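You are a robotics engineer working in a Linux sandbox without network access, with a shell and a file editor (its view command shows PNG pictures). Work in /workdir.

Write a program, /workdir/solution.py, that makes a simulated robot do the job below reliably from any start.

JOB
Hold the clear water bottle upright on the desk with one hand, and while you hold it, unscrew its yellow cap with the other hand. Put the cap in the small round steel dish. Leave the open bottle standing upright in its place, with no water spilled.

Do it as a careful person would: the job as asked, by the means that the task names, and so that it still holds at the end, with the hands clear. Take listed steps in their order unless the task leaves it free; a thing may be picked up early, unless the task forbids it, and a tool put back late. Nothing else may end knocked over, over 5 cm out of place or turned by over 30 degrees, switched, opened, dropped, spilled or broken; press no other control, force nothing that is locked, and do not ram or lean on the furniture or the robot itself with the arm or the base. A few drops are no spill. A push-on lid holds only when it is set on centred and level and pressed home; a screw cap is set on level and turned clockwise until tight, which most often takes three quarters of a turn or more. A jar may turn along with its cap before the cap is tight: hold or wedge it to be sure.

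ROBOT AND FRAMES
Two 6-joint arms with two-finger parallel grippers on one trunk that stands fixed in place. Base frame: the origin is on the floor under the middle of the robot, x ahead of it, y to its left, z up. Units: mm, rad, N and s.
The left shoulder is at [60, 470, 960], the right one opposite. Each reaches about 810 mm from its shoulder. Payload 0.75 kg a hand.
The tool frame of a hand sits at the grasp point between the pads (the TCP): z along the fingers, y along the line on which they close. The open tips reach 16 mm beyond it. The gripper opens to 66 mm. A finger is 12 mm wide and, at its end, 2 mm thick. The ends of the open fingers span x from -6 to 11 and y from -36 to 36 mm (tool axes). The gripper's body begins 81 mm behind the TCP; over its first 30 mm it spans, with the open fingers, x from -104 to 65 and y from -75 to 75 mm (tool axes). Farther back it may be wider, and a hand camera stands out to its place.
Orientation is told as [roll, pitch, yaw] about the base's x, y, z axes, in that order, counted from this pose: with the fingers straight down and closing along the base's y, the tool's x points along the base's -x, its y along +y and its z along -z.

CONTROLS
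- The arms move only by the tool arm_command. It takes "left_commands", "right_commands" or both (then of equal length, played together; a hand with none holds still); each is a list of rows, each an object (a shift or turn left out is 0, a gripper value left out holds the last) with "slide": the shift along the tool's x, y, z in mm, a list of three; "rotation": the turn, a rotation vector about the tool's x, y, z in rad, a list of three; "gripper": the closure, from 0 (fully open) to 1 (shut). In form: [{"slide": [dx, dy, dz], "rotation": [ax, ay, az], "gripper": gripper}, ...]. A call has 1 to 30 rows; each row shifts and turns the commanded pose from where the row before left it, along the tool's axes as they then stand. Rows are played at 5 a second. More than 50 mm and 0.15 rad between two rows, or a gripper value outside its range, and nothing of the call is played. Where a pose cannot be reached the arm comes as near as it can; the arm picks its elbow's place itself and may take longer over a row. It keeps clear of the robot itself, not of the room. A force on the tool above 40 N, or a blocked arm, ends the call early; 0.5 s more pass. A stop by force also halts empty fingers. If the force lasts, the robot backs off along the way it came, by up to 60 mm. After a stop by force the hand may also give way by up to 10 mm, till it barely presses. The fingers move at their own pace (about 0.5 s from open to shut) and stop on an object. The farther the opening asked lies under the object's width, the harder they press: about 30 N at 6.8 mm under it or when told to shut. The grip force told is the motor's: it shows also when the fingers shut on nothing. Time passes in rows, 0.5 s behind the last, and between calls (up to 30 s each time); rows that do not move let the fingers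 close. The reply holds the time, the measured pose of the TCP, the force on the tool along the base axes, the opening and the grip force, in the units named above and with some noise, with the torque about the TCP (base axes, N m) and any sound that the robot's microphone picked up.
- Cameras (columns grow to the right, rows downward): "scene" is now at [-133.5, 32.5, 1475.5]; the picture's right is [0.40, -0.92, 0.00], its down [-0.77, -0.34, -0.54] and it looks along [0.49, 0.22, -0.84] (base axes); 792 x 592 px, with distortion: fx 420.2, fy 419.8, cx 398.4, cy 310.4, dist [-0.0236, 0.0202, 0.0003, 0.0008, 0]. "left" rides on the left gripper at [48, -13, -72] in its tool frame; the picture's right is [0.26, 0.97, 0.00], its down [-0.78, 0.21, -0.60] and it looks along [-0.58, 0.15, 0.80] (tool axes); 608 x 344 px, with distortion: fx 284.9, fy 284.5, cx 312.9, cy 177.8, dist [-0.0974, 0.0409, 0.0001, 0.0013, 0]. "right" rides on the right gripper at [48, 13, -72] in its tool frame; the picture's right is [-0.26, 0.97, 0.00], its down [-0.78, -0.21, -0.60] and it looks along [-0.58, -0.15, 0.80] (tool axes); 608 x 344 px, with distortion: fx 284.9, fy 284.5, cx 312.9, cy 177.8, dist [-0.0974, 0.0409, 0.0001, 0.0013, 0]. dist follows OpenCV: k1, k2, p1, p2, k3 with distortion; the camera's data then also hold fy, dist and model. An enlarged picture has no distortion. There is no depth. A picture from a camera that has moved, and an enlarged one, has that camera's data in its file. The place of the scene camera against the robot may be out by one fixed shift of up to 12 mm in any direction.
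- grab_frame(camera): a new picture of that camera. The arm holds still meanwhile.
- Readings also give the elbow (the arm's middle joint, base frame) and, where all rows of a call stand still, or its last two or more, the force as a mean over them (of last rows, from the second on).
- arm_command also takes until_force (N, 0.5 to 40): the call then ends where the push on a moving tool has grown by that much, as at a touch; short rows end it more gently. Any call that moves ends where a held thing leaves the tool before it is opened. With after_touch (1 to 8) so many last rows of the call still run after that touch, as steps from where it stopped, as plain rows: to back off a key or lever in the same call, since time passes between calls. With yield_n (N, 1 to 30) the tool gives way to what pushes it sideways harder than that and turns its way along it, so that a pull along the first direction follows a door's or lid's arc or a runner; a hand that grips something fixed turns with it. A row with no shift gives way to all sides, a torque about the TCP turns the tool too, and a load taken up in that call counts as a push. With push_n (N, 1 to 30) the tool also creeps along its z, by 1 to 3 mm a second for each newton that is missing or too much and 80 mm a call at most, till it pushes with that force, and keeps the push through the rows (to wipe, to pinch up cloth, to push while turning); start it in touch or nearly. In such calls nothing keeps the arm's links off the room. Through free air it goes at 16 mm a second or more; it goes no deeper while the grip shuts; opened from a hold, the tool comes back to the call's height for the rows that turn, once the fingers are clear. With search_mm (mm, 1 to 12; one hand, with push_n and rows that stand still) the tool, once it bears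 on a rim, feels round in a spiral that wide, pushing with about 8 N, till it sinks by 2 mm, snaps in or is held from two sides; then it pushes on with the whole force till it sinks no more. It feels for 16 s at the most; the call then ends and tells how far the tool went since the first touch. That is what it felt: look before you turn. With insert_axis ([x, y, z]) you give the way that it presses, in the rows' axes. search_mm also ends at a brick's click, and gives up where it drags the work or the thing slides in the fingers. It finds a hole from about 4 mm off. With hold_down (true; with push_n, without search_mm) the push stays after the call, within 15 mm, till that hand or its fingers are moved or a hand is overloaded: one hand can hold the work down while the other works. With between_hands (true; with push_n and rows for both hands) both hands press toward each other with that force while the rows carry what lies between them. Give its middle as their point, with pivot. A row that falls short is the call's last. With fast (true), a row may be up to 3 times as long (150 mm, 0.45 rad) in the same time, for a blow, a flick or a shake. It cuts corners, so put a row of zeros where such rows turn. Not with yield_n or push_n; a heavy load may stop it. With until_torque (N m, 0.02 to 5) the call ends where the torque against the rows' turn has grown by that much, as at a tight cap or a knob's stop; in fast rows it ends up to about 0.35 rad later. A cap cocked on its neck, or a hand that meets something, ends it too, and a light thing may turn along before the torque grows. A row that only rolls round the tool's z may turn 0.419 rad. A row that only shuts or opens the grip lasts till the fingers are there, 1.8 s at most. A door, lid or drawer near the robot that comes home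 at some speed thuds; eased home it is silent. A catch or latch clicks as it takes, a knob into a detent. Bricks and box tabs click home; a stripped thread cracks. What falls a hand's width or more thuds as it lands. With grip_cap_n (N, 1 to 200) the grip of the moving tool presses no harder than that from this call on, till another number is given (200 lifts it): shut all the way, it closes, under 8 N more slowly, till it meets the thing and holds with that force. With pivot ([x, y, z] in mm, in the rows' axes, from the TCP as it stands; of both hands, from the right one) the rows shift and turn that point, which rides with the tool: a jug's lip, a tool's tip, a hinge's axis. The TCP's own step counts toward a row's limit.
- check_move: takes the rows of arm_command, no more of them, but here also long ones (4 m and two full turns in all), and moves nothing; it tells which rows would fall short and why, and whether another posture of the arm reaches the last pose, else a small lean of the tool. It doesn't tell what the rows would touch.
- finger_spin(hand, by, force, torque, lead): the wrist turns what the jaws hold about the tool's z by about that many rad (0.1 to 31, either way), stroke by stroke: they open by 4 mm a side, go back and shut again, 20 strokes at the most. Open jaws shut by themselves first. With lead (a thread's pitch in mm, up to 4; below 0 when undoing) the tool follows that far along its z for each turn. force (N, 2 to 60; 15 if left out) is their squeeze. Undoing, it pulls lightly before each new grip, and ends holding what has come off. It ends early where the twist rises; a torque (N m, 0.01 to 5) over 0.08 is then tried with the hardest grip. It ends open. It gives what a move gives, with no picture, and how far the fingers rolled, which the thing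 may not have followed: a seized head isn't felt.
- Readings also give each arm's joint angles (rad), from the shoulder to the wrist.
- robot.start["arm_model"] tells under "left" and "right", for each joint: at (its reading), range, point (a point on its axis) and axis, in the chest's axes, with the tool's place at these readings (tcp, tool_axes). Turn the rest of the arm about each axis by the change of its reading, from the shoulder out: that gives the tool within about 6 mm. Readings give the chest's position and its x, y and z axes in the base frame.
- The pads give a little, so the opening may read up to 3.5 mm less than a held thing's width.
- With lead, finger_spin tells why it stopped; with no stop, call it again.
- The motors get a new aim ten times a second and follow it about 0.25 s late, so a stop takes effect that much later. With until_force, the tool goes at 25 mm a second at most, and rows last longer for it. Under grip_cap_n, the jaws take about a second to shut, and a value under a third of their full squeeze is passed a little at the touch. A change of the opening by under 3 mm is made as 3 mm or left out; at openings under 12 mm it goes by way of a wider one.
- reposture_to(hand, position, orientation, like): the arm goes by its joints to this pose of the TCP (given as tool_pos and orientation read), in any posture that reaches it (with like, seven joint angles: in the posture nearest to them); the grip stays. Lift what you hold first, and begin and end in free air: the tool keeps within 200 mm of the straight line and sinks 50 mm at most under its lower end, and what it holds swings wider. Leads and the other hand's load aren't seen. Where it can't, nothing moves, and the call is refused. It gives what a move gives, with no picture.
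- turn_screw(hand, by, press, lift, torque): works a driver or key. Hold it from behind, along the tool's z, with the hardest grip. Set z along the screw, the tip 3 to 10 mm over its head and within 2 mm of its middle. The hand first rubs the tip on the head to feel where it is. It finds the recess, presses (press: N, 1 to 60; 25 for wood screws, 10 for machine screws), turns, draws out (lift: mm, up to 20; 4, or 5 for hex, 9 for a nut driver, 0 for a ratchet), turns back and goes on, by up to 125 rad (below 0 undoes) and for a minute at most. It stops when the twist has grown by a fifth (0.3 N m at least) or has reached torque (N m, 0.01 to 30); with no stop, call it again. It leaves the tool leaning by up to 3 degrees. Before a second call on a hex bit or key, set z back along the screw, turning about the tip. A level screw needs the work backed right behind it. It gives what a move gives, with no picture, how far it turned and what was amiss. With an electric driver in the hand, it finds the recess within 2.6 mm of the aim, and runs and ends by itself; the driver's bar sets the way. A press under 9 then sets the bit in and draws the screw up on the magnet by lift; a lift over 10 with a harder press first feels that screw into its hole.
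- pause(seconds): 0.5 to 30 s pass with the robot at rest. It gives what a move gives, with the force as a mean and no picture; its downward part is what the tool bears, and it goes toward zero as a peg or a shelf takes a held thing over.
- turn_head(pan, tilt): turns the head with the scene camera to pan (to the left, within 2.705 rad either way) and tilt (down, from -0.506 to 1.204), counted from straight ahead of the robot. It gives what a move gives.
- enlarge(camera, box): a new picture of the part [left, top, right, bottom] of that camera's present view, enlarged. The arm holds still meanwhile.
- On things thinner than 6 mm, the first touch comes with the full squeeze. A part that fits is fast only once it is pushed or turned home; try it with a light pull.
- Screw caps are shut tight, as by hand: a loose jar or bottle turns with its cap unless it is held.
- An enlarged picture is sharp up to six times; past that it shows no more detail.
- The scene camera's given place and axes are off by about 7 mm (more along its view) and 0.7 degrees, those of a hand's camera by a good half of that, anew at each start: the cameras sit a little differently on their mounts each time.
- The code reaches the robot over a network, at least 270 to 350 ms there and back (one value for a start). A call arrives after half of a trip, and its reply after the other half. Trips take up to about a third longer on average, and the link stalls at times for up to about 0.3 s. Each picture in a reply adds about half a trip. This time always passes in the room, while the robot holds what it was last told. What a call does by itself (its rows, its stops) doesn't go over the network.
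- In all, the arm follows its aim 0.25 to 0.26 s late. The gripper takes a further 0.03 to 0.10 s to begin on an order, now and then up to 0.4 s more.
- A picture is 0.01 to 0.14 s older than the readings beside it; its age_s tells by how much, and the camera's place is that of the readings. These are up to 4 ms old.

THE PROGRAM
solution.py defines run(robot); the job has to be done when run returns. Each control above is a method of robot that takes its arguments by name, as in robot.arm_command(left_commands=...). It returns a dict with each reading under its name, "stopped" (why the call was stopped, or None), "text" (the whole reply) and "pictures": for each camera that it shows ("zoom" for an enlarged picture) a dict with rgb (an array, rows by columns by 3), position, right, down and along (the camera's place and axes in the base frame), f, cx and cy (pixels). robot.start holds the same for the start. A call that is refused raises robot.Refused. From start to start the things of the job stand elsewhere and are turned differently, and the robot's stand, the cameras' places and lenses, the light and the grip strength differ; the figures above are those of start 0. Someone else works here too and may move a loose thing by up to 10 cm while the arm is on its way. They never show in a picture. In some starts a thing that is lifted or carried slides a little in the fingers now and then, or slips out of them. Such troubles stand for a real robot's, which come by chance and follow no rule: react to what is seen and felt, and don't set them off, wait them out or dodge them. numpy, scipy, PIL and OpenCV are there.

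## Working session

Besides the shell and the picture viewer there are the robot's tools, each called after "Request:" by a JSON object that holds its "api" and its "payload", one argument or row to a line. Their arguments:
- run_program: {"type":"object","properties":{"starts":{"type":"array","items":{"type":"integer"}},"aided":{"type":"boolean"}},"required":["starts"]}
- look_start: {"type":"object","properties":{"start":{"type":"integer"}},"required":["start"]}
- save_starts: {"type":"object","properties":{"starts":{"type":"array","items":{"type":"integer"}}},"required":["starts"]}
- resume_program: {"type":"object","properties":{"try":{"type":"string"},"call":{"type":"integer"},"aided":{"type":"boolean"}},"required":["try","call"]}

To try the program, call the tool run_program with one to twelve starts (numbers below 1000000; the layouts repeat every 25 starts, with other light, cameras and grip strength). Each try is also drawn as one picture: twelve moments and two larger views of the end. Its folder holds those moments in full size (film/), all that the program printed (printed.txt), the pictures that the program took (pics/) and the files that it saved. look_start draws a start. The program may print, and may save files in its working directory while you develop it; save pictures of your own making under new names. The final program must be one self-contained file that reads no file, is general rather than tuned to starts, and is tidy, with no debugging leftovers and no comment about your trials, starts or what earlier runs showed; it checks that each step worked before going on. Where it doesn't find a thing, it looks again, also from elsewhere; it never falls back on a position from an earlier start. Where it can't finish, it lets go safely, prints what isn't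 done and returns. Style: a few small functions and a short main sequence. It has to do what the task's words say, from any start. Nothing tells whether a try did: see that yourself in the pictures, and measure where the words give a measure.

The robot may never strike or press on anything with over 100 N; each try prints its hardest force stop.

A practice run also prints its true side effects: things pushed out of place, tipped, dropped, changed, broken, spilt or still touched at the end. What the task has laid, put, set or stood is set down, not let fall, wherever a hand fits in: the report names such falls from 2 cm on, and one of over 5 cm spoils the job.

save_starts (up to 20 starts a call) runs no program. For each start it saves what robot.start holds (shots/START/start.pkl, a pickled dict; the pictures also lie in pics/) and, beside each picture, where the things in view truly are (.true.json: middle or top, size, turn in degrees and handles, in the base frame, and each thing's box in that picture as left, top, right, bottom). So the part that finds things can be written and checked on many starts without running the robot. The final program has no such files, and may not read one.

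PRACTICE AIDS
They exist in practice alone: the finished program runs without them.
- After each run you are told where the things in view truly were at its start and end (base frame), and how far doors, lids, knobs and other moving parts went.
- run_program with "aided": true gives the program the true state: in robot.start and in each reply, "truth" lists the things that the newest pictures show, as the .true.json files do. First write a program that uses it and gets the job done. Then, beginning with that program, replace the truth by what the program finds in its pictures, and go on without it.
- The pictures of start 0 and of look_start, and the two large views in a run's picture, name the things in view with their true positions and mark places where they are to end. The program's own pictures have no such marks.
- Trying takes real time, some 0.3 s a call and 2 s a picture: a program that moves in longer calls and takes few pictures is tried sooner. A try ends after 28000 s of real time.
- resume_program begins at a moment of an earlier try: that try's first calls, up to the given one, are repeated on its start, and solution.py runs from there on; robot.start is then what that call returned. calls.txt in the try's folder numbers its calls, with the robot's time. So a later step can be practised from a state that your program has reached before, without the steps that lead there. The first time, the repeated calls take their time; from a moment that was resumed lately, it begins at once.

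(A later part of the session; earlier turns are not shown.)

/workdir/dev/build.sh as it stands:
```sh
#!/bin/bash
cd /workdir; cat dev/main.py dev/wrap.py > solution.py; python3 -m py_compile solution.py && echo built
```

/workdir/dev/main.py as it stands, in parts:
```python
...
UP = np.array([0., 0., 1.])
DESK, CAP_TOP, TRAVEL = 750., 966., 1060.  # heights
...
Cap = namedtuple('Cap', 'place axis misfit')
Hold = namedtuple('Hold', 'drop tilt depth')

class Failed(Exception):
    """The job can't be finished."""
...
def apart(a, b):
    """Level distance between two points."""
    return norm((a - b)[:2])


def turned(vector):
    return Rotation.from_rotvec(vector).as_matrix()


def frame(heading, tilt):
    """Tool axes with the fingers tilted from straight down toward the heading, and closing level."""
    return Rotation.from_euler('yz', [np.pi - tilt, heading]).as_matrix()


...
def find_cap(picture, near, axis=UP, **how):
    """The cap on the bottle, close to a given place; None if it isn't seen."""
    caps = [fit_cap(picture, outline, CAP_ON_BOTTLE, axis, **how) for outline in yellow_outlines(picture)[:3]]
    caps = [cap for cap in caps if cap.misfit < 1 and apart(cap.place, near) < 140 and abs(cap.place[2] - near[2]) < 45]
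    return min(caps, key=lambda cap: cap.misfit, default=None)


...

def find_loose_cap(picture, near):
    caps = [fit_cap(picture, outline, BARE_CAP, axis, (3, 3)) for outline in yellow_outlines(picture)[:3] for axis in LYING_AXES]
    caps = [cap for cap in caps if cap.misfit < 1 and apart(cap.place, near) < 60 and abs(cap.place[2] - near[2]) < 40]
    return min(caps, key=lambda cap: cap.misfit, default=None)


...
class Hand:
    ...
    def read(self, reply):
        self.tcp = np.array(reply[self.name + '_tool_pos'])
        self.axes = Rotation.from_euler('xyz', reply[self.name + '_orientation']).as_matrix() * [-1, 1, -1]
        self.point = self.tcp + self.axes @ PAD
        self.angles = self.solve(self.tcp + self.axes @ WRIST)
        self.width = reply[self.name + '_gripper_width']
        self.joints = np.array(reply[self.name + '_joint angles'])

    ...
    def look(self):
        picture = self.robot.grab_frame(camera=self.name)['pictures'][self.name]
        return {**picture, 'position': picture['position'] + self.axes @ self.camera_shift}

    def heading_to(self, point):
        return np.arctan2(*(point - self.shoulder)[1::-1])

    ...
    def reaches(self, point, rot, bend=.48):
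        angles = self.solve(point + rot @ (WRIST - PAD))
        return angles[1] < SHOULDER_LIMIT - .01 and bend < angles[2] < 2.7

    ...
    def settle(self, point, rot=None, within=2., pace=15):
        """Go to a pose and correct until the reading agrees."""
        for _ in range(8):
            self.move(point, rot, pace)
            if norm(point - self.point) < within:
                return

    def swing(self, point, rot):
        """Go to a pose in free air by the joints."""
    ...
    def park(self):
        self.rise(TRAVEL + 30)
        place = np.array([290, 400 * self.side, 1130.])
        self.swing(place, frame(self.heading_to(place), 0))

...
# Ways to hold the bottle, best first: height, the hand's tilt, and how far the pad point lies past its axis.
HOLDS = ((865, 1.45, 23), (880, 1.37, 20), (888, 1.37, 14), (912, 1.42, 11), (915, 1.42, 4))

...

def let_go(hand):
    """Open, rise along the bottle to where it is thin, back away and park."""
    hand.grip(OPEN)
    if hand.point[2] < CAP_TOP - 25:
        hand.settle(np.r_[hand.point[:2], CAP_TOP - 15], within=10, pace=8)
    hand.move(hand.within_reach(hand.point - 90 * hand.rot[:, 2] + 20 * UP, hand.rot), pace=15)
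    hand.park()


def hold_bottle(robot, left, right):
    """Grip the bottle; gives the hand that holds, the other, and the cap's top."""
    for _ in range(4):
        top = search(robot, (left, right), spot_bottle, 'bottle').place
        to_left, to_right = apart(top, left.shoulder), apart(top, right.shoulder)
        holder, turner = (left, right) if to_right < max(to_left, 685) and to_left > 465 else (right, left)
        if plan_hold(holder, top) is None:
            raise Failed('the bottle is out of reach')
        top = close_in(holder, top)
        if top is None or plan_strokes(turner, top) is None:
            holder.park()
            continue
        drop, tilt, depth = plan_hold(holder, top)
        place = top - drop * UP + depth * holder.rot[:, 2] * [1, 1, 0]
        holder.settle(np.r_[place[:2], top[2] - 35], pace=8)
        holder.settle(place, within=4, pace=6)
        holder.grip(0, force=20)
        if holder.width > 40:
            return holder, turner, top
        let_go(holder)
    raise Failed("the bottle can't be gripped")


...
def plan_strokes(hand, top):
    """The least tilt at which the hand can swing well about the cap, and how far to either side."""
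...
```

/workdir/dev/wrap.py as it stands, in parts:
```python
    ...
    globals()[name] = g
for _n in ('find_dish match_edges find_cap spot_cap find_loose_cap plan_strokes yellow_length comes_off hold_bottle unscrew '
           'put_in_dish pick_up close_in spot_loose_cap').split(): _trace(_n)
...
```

View /tmp/a.png

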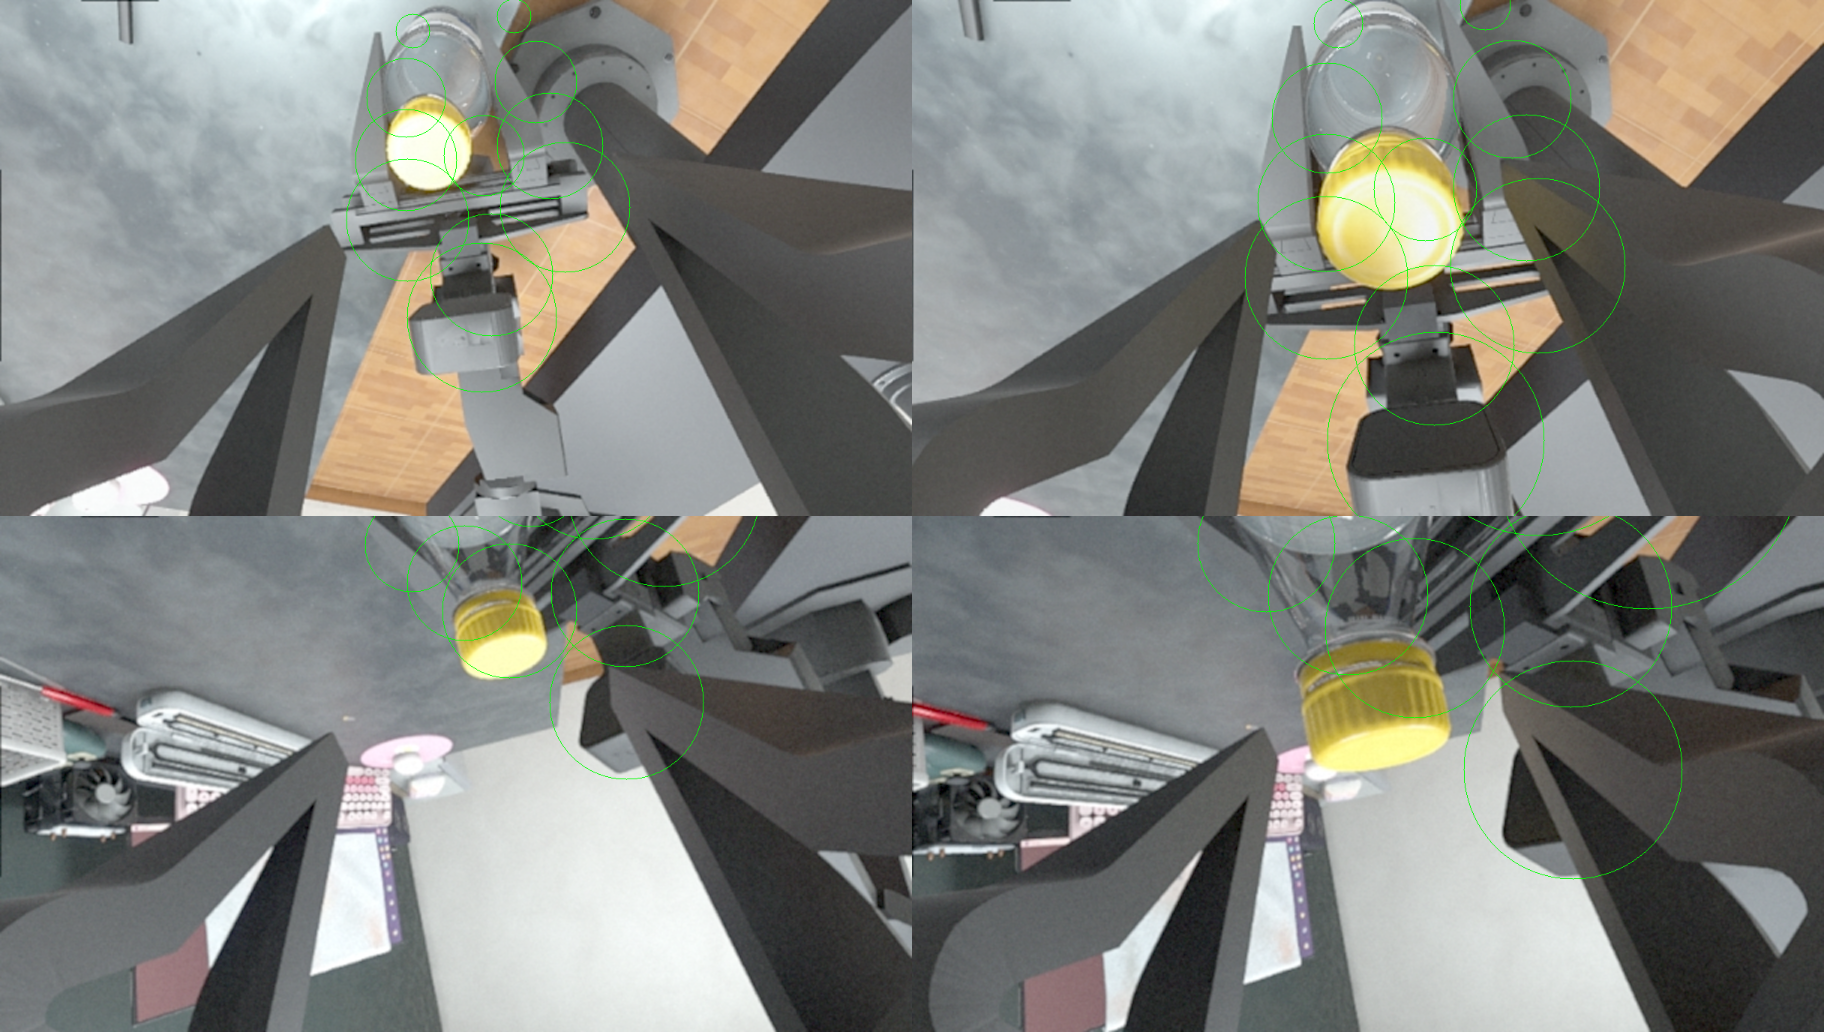

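View /tmp/b.png

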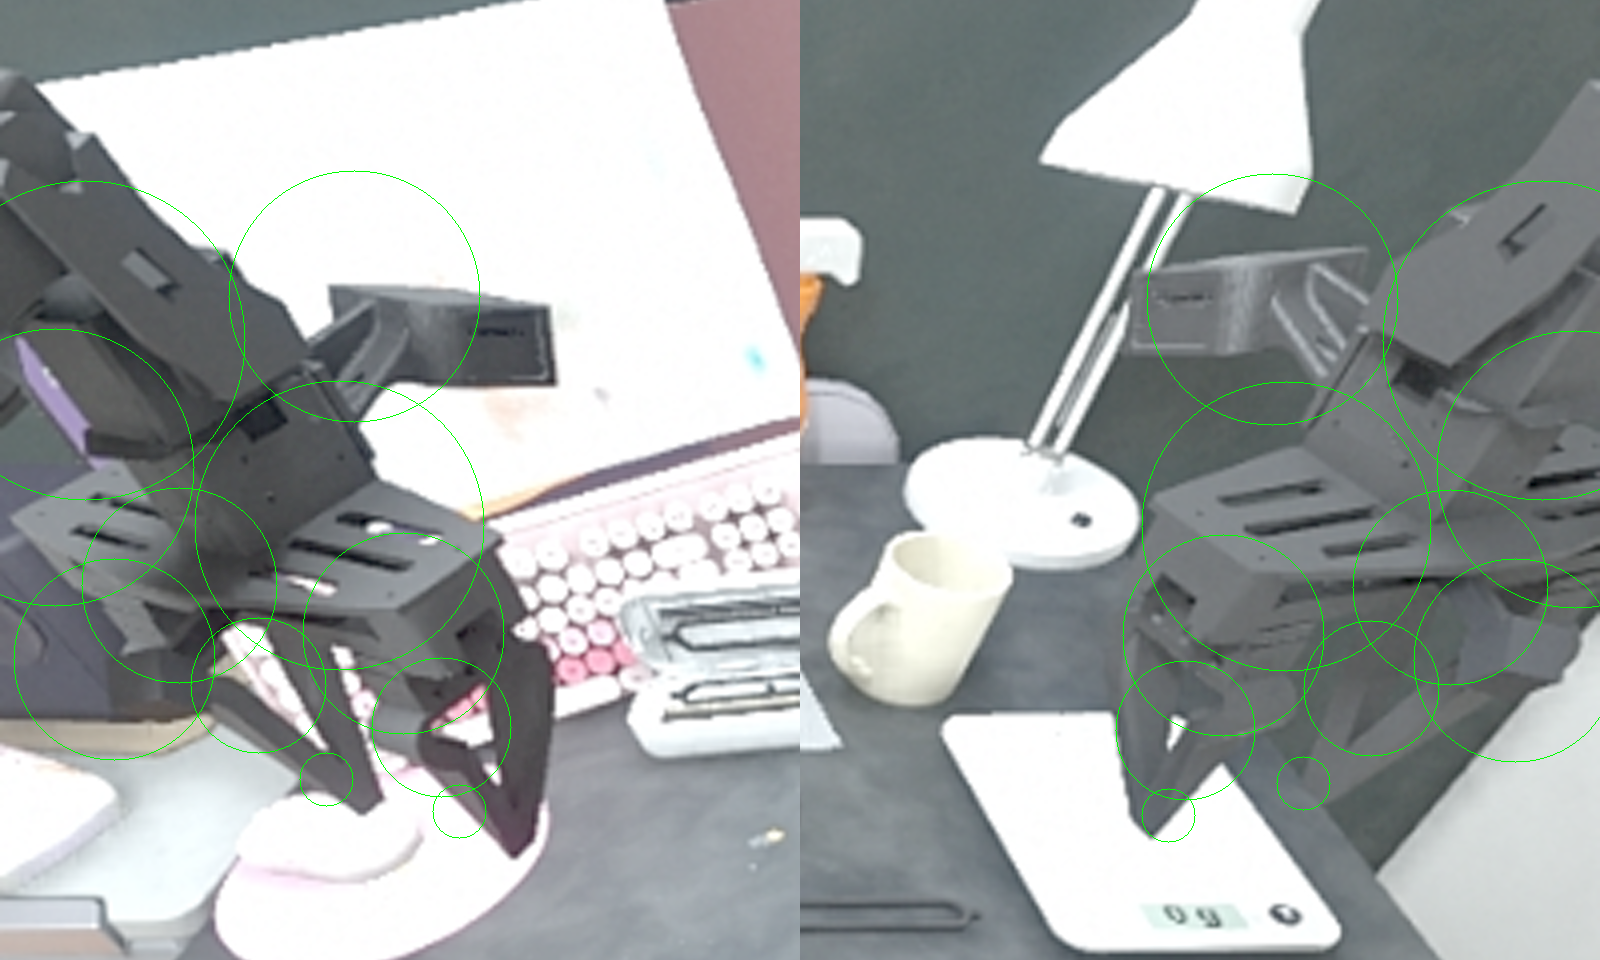

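```bash
cd /workdir && python3 - <<'EOF'
s=open('dev/main.py').read()
s=s.replace("Hold = namedtuple('Hold', 'drop tilt depth')","Hold = namedtuple('Hold', 'drop rot depth')")
old=s[s.index("HOLDS = ("):s.index("def let_go(hand)")]
new='''HOLDS = ((850, 1.45, 23), (865, 1.45, 23), (880, 1.37, 20), (888, 1.37, 14), (912, 1.42, 11), (915, 1.42, 4))


def plan_hold(holder, turner, top):
    """The best way to hold the bottle, swung aside if the turning hand has to tilt; None if there is none."""
    strokes = plan_strokes(turner, top)
    if strokes is None:
        return None
    for height, tilt, depth in HOLDS:
        for aside in min(strokes[0], .6) * np.array([1, .5, 0]):
            rot = frame(holder.heading_to(top) - holder.side * aside, tilt)
            if holder.reaches(top - (CAP_TOP - height) * UP + depth * rot[:, 2], rot, .45 if aside else .32):
                return Hold(CAP_TOP - height, rot, depth)
    return None


def close_in(holder, turner, top):
    """Bring the open fingers around the cap from the side; its top as last seen, or None if it was lost."""
    far = min(190, apart(top, holder.shoulder) - 330)
    rot = frame(holder.heading_to(top), 1.42)
    holder.swing(top - (far + 20) * rot[:, 2] * [1, 1, 0] + 110 * UP, rot)
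    axes = [UP]
    for gap in (far, 110, 65, 30, 0):
        hold = plan_hold(holder, turner, top)
        if hold is None:
            return None
        rot = rot if gap == far else hold.rot
        x, y, _ = np.median(axes[-3:], axis=0) @ rot
        rot = rot @ turned(np.arctan(y / x) * UP * (gap < 50))
        holder.settle(top - 10 * UP + (hold.depth - gap) * rot[:, 2] * [1, 1, 0], rot, within=5 if gap else 2)
        cap = find_cap(holder.look(), top, top_only=True)
        if cap is None or gap < far and apart(cap.place, top) > 30:
            return None
        top = cap.place
        axes += [cap.axis] * (gap > 50)
    return top


'''
s=s.replace(old,new)
old=s[s.index("        if plan_hold(holder, top) is None:"):s.index("        place = top - drop * UP")]
new='''        if plan_hold(holder, turner, top) is None:
            raise Failed('the bottle is out of reach')
        top = close_in(holder, turner, top)
        if top is None or plan_hold(holder, turner, top) is None:
            holder.park()
            continue
        drop, _, depth = plan_hold(holder, turner, top)
'''
s=s.replace(old,new)
open('dev/main.py','w').write(s)
s=open('dev/wrap.py').read()
s=s.replace("find_loose_cap plan_strokes ","find_loose_cap ")
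open('dev/wrap.py','w').write(s)
EOF
dev/build.sh
```

```text
built
```

Request:
{"api": "run_program", "payload": {
  "starts": [5,2],
  "aided": true
}}

```text
start 5: the program ran to its end; ended at 157 s after 90 calls; force stops 0; side effects: none; picture: runs/013_start5/film.png
truly, at the start (base frame, mm): water bottle middle [429.0, 93.0, 856.0], turned 100.0 degrees; lid middle [429.0, 93.0, 960.0], turned 100.0 degrees; steel screw dish middle [480.0, -130.0, 760.0], turned -90.0 degrees
truly, at the end (base frame, mm): water bottle middle [430.0, 93.0, 856.0], turned 101.0 degrees
truly, parts that move: new sealing strip length turns from 0 (shut) to 50 (open) degrees: -0 at the start, -0 to -0 on the way, -0 at the end; new sealing strip length turns from 0 (shut) to 50 (open) degrees: -0 at the start, -0 to -0 on the way, -0 at the end; new sealing strip length turns from 0 (shut) to 50 (open) degrees: 0 at the start, 0 to 0 on the way, 0 at the end; new sealing strip length turns from 0 (shut) to 50 (open) degrees: 0 at the start, 0 to 0 on the way, 0 at the end; new sealing strip length turns from 0 (shut) to 50 (open) degrees: -0 at the start, -0 to -0 on the way, -0 at the end; new sealing strip length turns from 0 (shut) to 50 (open) degrees: -0 at the start, -0 to -0 on the way, -0 at the end
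]  [0.1s]
#74 t=125 r move [ 466.2 -142.8  829.7] rot(z=38,t=11) err [-0.2  0.4  0.5] lag [[1, -2], [47, 3], [12, -3]] s[1 1 0] F[-13.0, -9.8, 3.7] Tz 0.06 w30.3
#75 PIC right w[431, 92, 857] y101 t0 l[462, -144, 828] y-43 t32 s[480, -130, 760] y-90 t0
   match_edges -> ([ 479.7 -131.9  750. ], 0.54)  [0.1s]
   find_dish -> [ 479.7 -131.9  750. ]  [0.1s]
#76 t=127 r move [ 481.6 -128.8  787.5] rot(z=38,t=11) err [-0.  -0.7 -0.9] lag [[1, -4], [47, 4], [13, -3]] s[1 1 0] F[-13.3, -11.6, 3.1] Tz 0.1 w30.3
#77 t=129 r move [ 481.6 -128.8  769.5] rot(z=38,t=11) err [-0.4 -0.   0.5] lag [[1, -4], [47, 4], [13, -3]] s[1 1 1] F[2.2, 0.7, 8.4] Tz 0.0 w30.3 CONTACT
#78 right grip (40.3,) {} -> w=40.2 F=0.1 at [ 481.1 -128.8  770.1]
#79 t=133 r move [ 481.1 -128.8  795.1] rot(z=38,t=11) err [ 1.   1.7 -0.1] lag [[1, -3], [47, 4], [16, -3]] s[1 0 0] F[1.0, 0.2, -9.8] Tz -0.01 w40.2
#80 t=135 r move [ 459.5 -147.9  877.4] rot(z=38,t=11) err [ 0.2 -0.9  0.1] lag [[0, -3], [43, 4], [16, 3]] s[0 0 1] F[15.7, 11.8, -3.9] Tz -0.03 w40.2
#81 PIC right w[431, 92, 857] y101 t0 l[473, -132, 760] y-43 t0 s[480, -130, 760] y-90 t0
   find_loose_cap -> Cap([ 475.6 -133.7  752.3], ax[30.6  0.9], 0.45)  [0.2s]
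   match_edges -> ([ 481.  -132.3  747.3], 0.75)  [0.1s]
   find_dish -> [ 481.  -132.3  747.3]  [0.1s]
   put_in_dish -> True  [0.7s]
#82 t=139 r move [ 459.6 -148.8 1090. ] rot(z=38,t=11) err [-0.1 -1.1  1.7] lag [[-1, -3], [43, 4], [9, 3]] s[0 1 0] F[-19.5, -15.6, -13.4] Tz -0.04 w40.2
#83 t=141 r swing [ 290. -400. 1130.] rot(z=17,t=0) err [ 5.1  2.2 -5.4] lag [[4, -3], [23, 4], [9, -1]] s[0 0 1] F[10.9, 4.3, 7.1] Tz -0.04 w40.2
#84 left grip (66.0,) {} -> w=66.0 F=0.0 at [435.7  63.8 850.4]
#85 t=146 l move [435.7  63.8 951. ] rot(z=-80,t=83) err [  0.   -0.3 -12.5] lag [[-1, -2], [41, 2], [13, -1]] s[0 0 0] F[-2.2, 1.7, -9.7] Tz -0.15 w66.0
#86 t=147 l move [435.7  63.8 951. ] rot(z=-80,t=83) err [ 0.6 -0.9  3. ] lag [[-2, -2], [43, 2], [12, -1]] s[0 0 0] F[-3.7, 2.0, -10.2] Tz -0.1 w66.0
#87 t=150 l move [421.1 150.9 984.8] rot(z=-80,t=83) err [-0.4 -1.4  3. ] lag [[-2, -7], [37, 2], [12, 0]] s[1 0 1] F[13.6, -6.2, -5.4] Tz 0.29 w66.0
#88 t=152 l move [ 420.7  149.5 1090. ] rot(z=-80,t=83) err [-1.7  1.7 -0.8] lag [[-2, -5], [29, 2], [24, 0]] s[1 0 0] F[-0.5, 1.1, -8.7] Tz -0.21 w66.0
#89 t=156 l swing [ 290.  400. 1130.] rot(z=-17,t=0) err [ 3.8 -1.6 -4.8] lag [[-2, -3], [21, 2], [-1, -1]] s[1 0 0] F[8.9, -4.7, 6.2] Tz 0.09 w66.0
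#90 PIC scene w[430, 93, 856] y101 t0

start 2: the program ran to its end; ended at 237 s after 133 calls; force stops 0; side effects: none; picture: runs/013_start2/film.png
truly, at the start (base frame, mm): water bottle middle [419.0, 162.0, 856.0], turned 106.0 degrees; lid middle [419.0, 162.0, 960.0], turned 106.0 degrees; new foam gasket middle [652.0, -430.0, 753.0], turned -90.0 degrees
truly, at the end (base frame, mm): water bottle middle [419.0, 163.0, 856.0], turned 107.0 degrees
truly, parts that move: new sealing strip length turns from 0 (shut) to 50 (open) degrees: -0 at the start, -0 to -0 on the way, -0 at the end; new sealing strip length turns from 0 (shut) to 50 (open) degrees: -0 at the start, -0 to -0 on the way, -0 at the end; new sealing strip length turns from 0 (shut) to 50 (open) degrees: 0 at the start, 0 to 0 on the way, 0 at the end; new sealing strip length turns from 0 (shut) to 50 (open) degrees: 0 at the start, 0 to 0 on the way, 0 at the end; new sealing strip length turns from 0 (shut) to 50 (open) degrees: -0 at the start, -0 to -0 on the way, -0 at the end; new sealing strip length turns from 0 (shut) to 50 (open) degrees: -0 at the start, -0 to -0 on the way, -0 at the end; new sealing strip length turns from 0 (shut) to 50 (open) degrees: -0 at the start, -0 to -0 on the way, -0 at the end
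_up -> None  [0.5s]
#118 t=212 r move [ 416.3  -42.  1030. ] rot(z=66,t=11) err [-0.4 -1.1 -3.1] lag [[2, -2], [55, -5], [38, -10]] s[0 1 0] F[-20.0, -23.4, -12.0] Tz 0.06 w30.4
#119 t=214 r move [ 430.9 -112.2 1028.5] rot(z=44,t=0) err [4.5 4.7 2.1] lag [[0, -2], [55, 5], [14, -10]] s[0 1 0] F[-4.2, -3.1, -0.8] Tz 0.02 w30.4
#120 t=216 r move [ 469.5 -158.5 1030. ] rot(z=37,t=0) err [-5.2 -3.8 -0.4] lag [[4, -2], [54, 5], [14, -7]] s[0 0 1] F[27.4, 21.3, 9.7] Tz 0.01 w30.4
#121 t=218 r move [ 507.4 -129.8  884. ] rot(z=37,t=0) err [ 0.5 -1.9 -0.3] lag [[1, -2], [54, -2], [28, -7]] s[0 1 0] F[-24.6, -16.8, -1.4] Tz -0.03 w30.4
#122 PIC right w[419, 163, 856] y107 t0 l[507, -134, 879] y-43 t13 s[530, -130, 760] y-90 t0
   match_edges -> ([ 528.4 -126.8  750.3], 0.60)  [0.1s]
   find_dish -> [ 528.4 -126.8  750.3]  [0.1s]
#123 t=221 r move [ 528.4 -126.8  830.3] rot(z=37,t=0) err [ 1.6  2.9 -1.2] lag [[3, -2], [54, 10], [9, -7]] s[0 1 0] F[-22.3, -16.2, 1.0] Tz -0.02 w30.4
#124 PIC right w[419, 163, 856] y107 t0 l[529, -127, 825] y-43 t13 s[530, -130, 760] y-90 t0
   match_edges -> ([ 530.  -128.1  748.3], 0.61)  [0.1s]
   find_dish -> [ 530.  -128.1  748.3]  [0.1s]
#125 t=223 r move [ 532.9 -127.5  780.5] rot(z=37,t=0) err [-1.3 -1.8  0.3] lag [[2, -2], [54, 6], [9, 1]] s[0 1 1] F[5.6, 4.4, 6.1] Tz -0.02 w30.4
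#126 t=225 r move [ 532.9 -127.5  762.5] rot(z=37,t=0) err [1.7 0.3 5. ] lag [[2, -2], [54, 6], [9, 1]] s[0 1 0] F[-25.4, -18.2, 9.0] Tz 0.01 w30.4 CONTACT
#127 right grip (40.4,) {} -> w=40.5 F=0.1 at [ 533.9 -127.5  767.9]
#128 t=229 r move [ 533.9 -127.5  792.9] rot(z=37,t=0) err [ 0.3  0.4 -2.2] lag [[2, -2], [62, 6], [2, 1]] s[1 0 0] F[-2.0, -2.2, -8.6] Tz -0.03 w40.5
#129 t=231 r move [ 530.  -128.1  878.3] rot(z=37,t=0) err [-0.2  0.1  1.6] lag [[2, -1], [48, 6], [23, 1]] s[1 0 0] F[-1.4, -1.5, -8.9] Tz 0.06 w40.5
#130 PIC right w[419, 163, 856] y107 t0 l[533, -131, 760] y-42 t0 s[533, -128, 760] y-90 t0
   find_loose_cap -> Cap([ 534.5 -127.6  750. ], ax[-25.4  16.6], 0.26)  [0.2s]
   match_edges -> ([ 532.  -125.1  751.3], 0.76)  [0.1s]
   find_dish -> [ 532.  -125.1  751.3]  [0.1s]
   put_in_dish -> True  [0.7s]
#131 t=235 r move [ 445.7 -189.3 1090. ] rot(z=37,t=0) err [0.4 0.2 3.7] lag [[2, 0], [41, 6], [21, 1]] s[1 0 0] F[-0.1, -1.4, -8.6] Tz 0.03 w40.5
#132 t=237 r swing [ 290. -400. 1130.] rot(z=17,t=0) err [ 3.8  2.  -5. ] lag [[3, 0], [25, 6], [21, -4]] s[0 0 1] F[12.0, 4.6, 10.5] Tz 0.01 w40.5
#133 PIC scene w[419, 163, 856] y107 t0
```

```bash
cd /workdir && cat > dev/brief.sh <<'EOF'
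#!/bin/bash
# usage: brief.sh run [from] [to]
sed -n "${2:-1},${3:-999}p" /workdir/runs/$1/printed.txt | grep -v match_edges | sed -E 's/ lag \[\[.*\]\] s\[[01 ]*\]//; s/  \[[0-9.]+s\]//; s/ s\[[0-9, -]+\] y-90 t0//; s/ +/ /g' | cut -c1-200
EOF
chmod +x dev/brief.sh; dev/brief.sh 013_start5 28 110
```

```text
 find_cap -> Cap([430.8 88.8 965.6], ax[1.7 0.7], 0.23)
 close_in -> [430.8 88.8 965.6]
#20 t=30 l move [434.7 66.3 930.6] rot(z=-80,t=83) err [-0.2 0.4 -1.9] F[4.4, -2.2, 6.1] Tz 0.13 w66.0
#21 t=34 l move [434.7 66.3 849.6] rot(z=-80,t=83) err [-0.4 -0.9 0.4] F[-10.4, 7.2, 7.9] Tz 0.04 w66.0
#22 left grip (0,) {'force': 20} -> w=51.6 F=17.7 at [434.3 65. 850.6]
 hold_bottle -> (left, right, [430.8 88.8 965.6])
#23 t=40 r move [ 431.5 34.3 1064.1] rot(z=91,t=43) err [ 8.4 2.2 -16.2] F[-20.5, -19.5, -9.1] Tz -0.24 w66.0
#24 t=42 r move [ 431.4 44.5 1013.2] rot(z=91,t=43) err [ 1. 2.2 -15.5] F[23.1, 21.8, 4.1] Tz 0.2 w66.0
#25 PIC right w[430, 92, 857] y100 t0 l[430, 92, 960] y100 t0
 find_cap -> Cap([428.5 91. 964.2], ax[ 1.1 -2.3], 0.42)
#26 right grip (56,) {} -> w=56.1 F=0.1 at [432.1 47. 998.1]
#27 t=46 r move [428.5 91. 982.2] rot(z=91,t=43) err [3.9 4.1 4. ] F[-21.6, -23.8, -5.7] Tz -0.13 w56.1
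#28 t=47 r move [428.5 91. 982.2] rot(z=91,t=43) err [-0.2 -1.2 -2.4] F[23.5, 26.8, 4.4] Tz 0.18 w56.1
#29 t=48 r move [428.5 91. 962.4] rot(z=91,t=43) err [ 0.2 1.4 -1.1] F[4.1, 1.6, 5.8] Tz 0.18 w56.1
#30 PIC right w[430, 92, 857] y100 t0 l[430, 92, 960] y100 t0
 find_cap -> Cap([429.4 92.4 964.7], ax[-0.3 -0. ], 0.42)
#31 t=52 r move [429.4 92.4 962.8] rot(z=22,t=43) err [-0.3 3.1 5.9] F[1.7, 3.0, 5.4] Tz -0.17 w56.1
#32 t=53 r move [429.4 92.4 962.8] rot(z=22,t=43) err [ 1.2 -4. -5. ] F[11.2, 27.2, -0.1] Tz -0.19 w56.1
#33 t=55 r move [429.4 92.4 962.8] rot(z=22,t=43) err [0.9 1.6 2.1] F[-11.8, -27.4, -4.7] Tz 0.15 w56.1
#34 t=56 r move [429.4 92.4 962.8] rot(z=22,t=43) err [-1. -1.8 -1.5] F[14.7, 31.6, 1.2] Tz -0.18 w56.1
#35 t=57 r move [429.4 92.4 962.8] rot(z=22,t=43) err [-0.1 2.6 1.1] F[-12.5, -26.6, -3.5] Tz 0.15 w56.1
#36 t=58 r move [429.4 92.4 962.8] rot(z=22,t=43) err [-1.5 -2.4 -1.1] F[13.9, 30.7, 2.5] Tz -0.2 w56.1
#37 t=60 r move [429.4 92.4 962.8] rot(z=22,t=43) err [1.4 2.3 1.6] F[-12.4, -26.9, -4.5] Tz 0.17 w56.1
#38 t=61 r move [429.4 92.4 962.8] rot(z=22,t=43) err [ 0.1 -0.9 -0.4] F[14.4, 31.1, 1.4] Tz -0.08 w56.1
#39 PIC right w[430, 92, 857] y100 t0 l[430, 92, 960] y100 t0
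 find_cap -> Cap([433.1 90.6 966.9], ax[-0.3 2.2], 0.17)
#40 t=63 r move [433.1 90.6 965. ] rot(z=22,t=42) err [0.1 1.3 0.9] F[-13.7, -28.1, -5.2] Tz 0.14 w56.1
#41 PIC right w[430, 92, 857] y100 t0 l[430, 92, 960] y100 t0
 find_cap -> Cap([433.2 90.5 967.2], ax[-0.2 2.3], 0.13)
#42 right grip (0,) {} -> w=30.3 F=32.6 at [433.8 91.5 966. ]
#43 t=69 r move [428.6 92.4 962. ] rot(z=91,t=43) err [ 1.8 -0. 2.3] F[-19.7, -20.1, 0.0] Tz -0.26 w30.3 CONTACT
#44 right grip (56,) {} -> w=56.4 F=0.1 at [430.4 92.3 964.2]
#45 t=74 r move [433.2 90.5 965.3] rot(z=22,t=42) err [ 0.3 -0. -1.4] F[-11.5, -27.4, -4.7] Tz 0.21 w56.4
#46 PIC right w[430, 92, 857] y100 t0 l[430, 92, 961] y168 t0
 find_cap -> Cap([433.4 90.8 967.9], ax[-0.2 2.3], 0.17)
#47 right grip (0,) {} -> w=30.6 F=32.5 at [433.6 90.6 964.2]
#48 t=80 r move [428.6 92.4 962.8] rot(z=91,t=43) err [ 2.3 -0.7 -0.3] F[-21.1, -20.1, -0.4] Tz -0.23 w30.6 CONTACT
#49 right grip (56,) {} -> w=55.5 F=0.2 at [433.6 91.1 962.9]
#50 t=86 r move [433.4 90.8 966.1] rot(z=22,t=42) err [-0.5 1.5 0.6] F[-13.1, -28.1, -4.8] Tz 0.2 w55.5
#51 PIC right w[431, 92, 857] y101 t0 l[431, 92, 962] y-124 t0
 find_cap -> Cap([433.6 90.7 968.9], ax[-0.2 2.3], 0.24)
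#52 right grip (0,) {} -> w=30.6 F=32.9 at [433.7 92. 966.8]
#53 t=92 r move [428.6 92.4 963.6] rot(z=91,t=43) err [ 1.2 -1.4 1.7] F[-19.0, -19.0, -1.2] Tz -0.23 w30.6 CONTACT
#54 PIC right w[431, 92, 857] y101 t0 l[430, 91, 962] y-56 t0
 yellow_length -> 32.84
#55 t=93 r move [429.9 91. 974.2] rot(z=91,t=43) err [-0.1 -1.5 -8.8] F[-22.3, -21.1, -6.9] Tz -0.17 w30.6 CONTACT
#56 t=95 r move [429.9 91. 979.2] rot(z=91,t=43) err [ -0. -2.3 -13.9] F[-22.7, -23.1, -9.1] Tz -0.17 w30.6 CONTACT
#57 t=97 r move [429.9 91. 984.2] rot(z=91,t=43) err [ 0.3 -2.7 -18.8] F[-23.0, -26.0, -10.3] Tz -0.09 w30.6 CONTACT
#58 PIC right w[430, 90, 857] y100 t1 l[430, 88, 963] y-56 t1
 yellow_length -> 34.00
#59 t=99 r move [429.9 91. 965.2] rot(z=91,t=43) err [-0.2 -3.6 0.1] F[23.3, 26.9, 4.0] Tz 0.17 w30.6 CONTACT
 comes_off -> False
#60 right grip (56,) {} -> w=55.5 F=0.1 at [431.9 85.6 965.7]
#61 t=104 r move [433.6 90.6 967.1] rot(z=22,t=42) err [ 0. -1.8 0. ] F[-11.5, -26.8, -4.4] Tz 0.21 w55.5
#62 PIC right w[430, 91, 857] y100 t1 l[430, 89, 963] y-56 t1
 find_cap -> Cap([433. 87.8 969.8], ax[-0.2 2.3], 0.25)
#63 right grip (0,) {} -> w=30.3 F=32.5 at [433.9 89.4 967.3]
#64 t=110 r move [428.6 92.4 964.3] rot(z=91,t=43) err [3.3 0.1 1.6] F[-20.7, -20.7, 0.4] Tz -0.21 w30.3 CONTACT
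#65 PIC right w[431, 92, 857] y101 t1 l[432, 91, 963] y12 t1
 yellow_length -> 34.52
#66 t=112 r move [432. 92.5 974.9] rot(z=91,t=43) err [ 5. -0.6 1.2] F[-21.9, -22.4, -5.2] Tz -0.17 w30.3 CONTACT
#67 PIC right w[431, 92, 857] y101 t1 l[437, 91, 974] y12 t1
 yellow_length -> 45.33
 comes_off -> True
#68 t=114 r move [437. 92. 991.1] rot(z=91,t=43) err [ 4.5 -1.2 0.4] F[-22.3, -22.7, -7.4] Tz -0.13 w30.3
#69 t=115 r move [ 424.7 72.5 1030. ] rot(z=91,t=43) err [-0.8 -0.7 -0.7] F[21.8, 23.7, 3.5] Tz -0.1 w30.3
 unscrew -> [428.5 91. 964.2]
#70 t=118 r move [ 402.4 -85.4 1029.6] rot(z=48,t=0) err [-1.4 1. 1.6] F[-11.1, -12.8, -6.7] Tz 0.08 w30.3
#71 t=120 r move [ 460.3 -153.4 1030. ] rot(z=38,t=11) err [-2.4 -4.1 3.2] F[19.2, 15.6, 7.2] Tz 0.02 w30.3
#72 t=122 r move [ 460.3 -153.4 881.6] rot(z=38,t=11) err [-0.9 -0.7 0.6] F[1.9, 0.2, 5.8] Tz 0.02 w30.3
#73 PIC right w[431, 92, 857] y101 t0 l[455, -155, 880] y-43 t32
 find_dish -> [ 478.7 -132.9 751.3]
#74 t=125 r move [ 466.2 -142.8 829.7] rot(z=38,t=11) err [-0.2 0.4 0.5] F[-13.0, -9.8, 3.7] Tz 0.06 w30.3
#75 PIC right w[431, 92, 857] y101 t0 l[462, -144, 828] y-43 t32
 find_dish -> [ 479.7 -131.9 750. ]
#76 t=127 r move [ 481.6 -128.8 787.5] rot(z=38,t=11) err [-0. -0.7 -0.9] F[-13.3, -11.6, 3.1] Tz 0.1 w30.3
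#77 t=129 r move [ 481.6 -128.8 769.5] rot(z=38,t=11) err [-0.4 -0. 0.5] F[2.2, 0.7, 8.4] Tz 0.0 w30.3 CONTACT
#78 right grip (40.3,) {} -> w=40.2 F=0.1 at [ 481.1 -128.8 770.1]
#79 t=133 r move [ 481.1 -128.8 795.1] rot(z=38,t=11) err [ 1. 1.7 -0.1] F[1.0, 0.2, -9.8] Tz -0.01 w40.2
#80 t=135 r move [ 459.5 -147.9 877.4] rot(z=38,t=11) err [ 0.2 -0.9 0.1] F[15.7, 11.8, -3.9] Tz -0.03 w40.2
#81 PIC right w[431, 92, 857] y101 t0 l[473, -132, 760] y-43 t0
```

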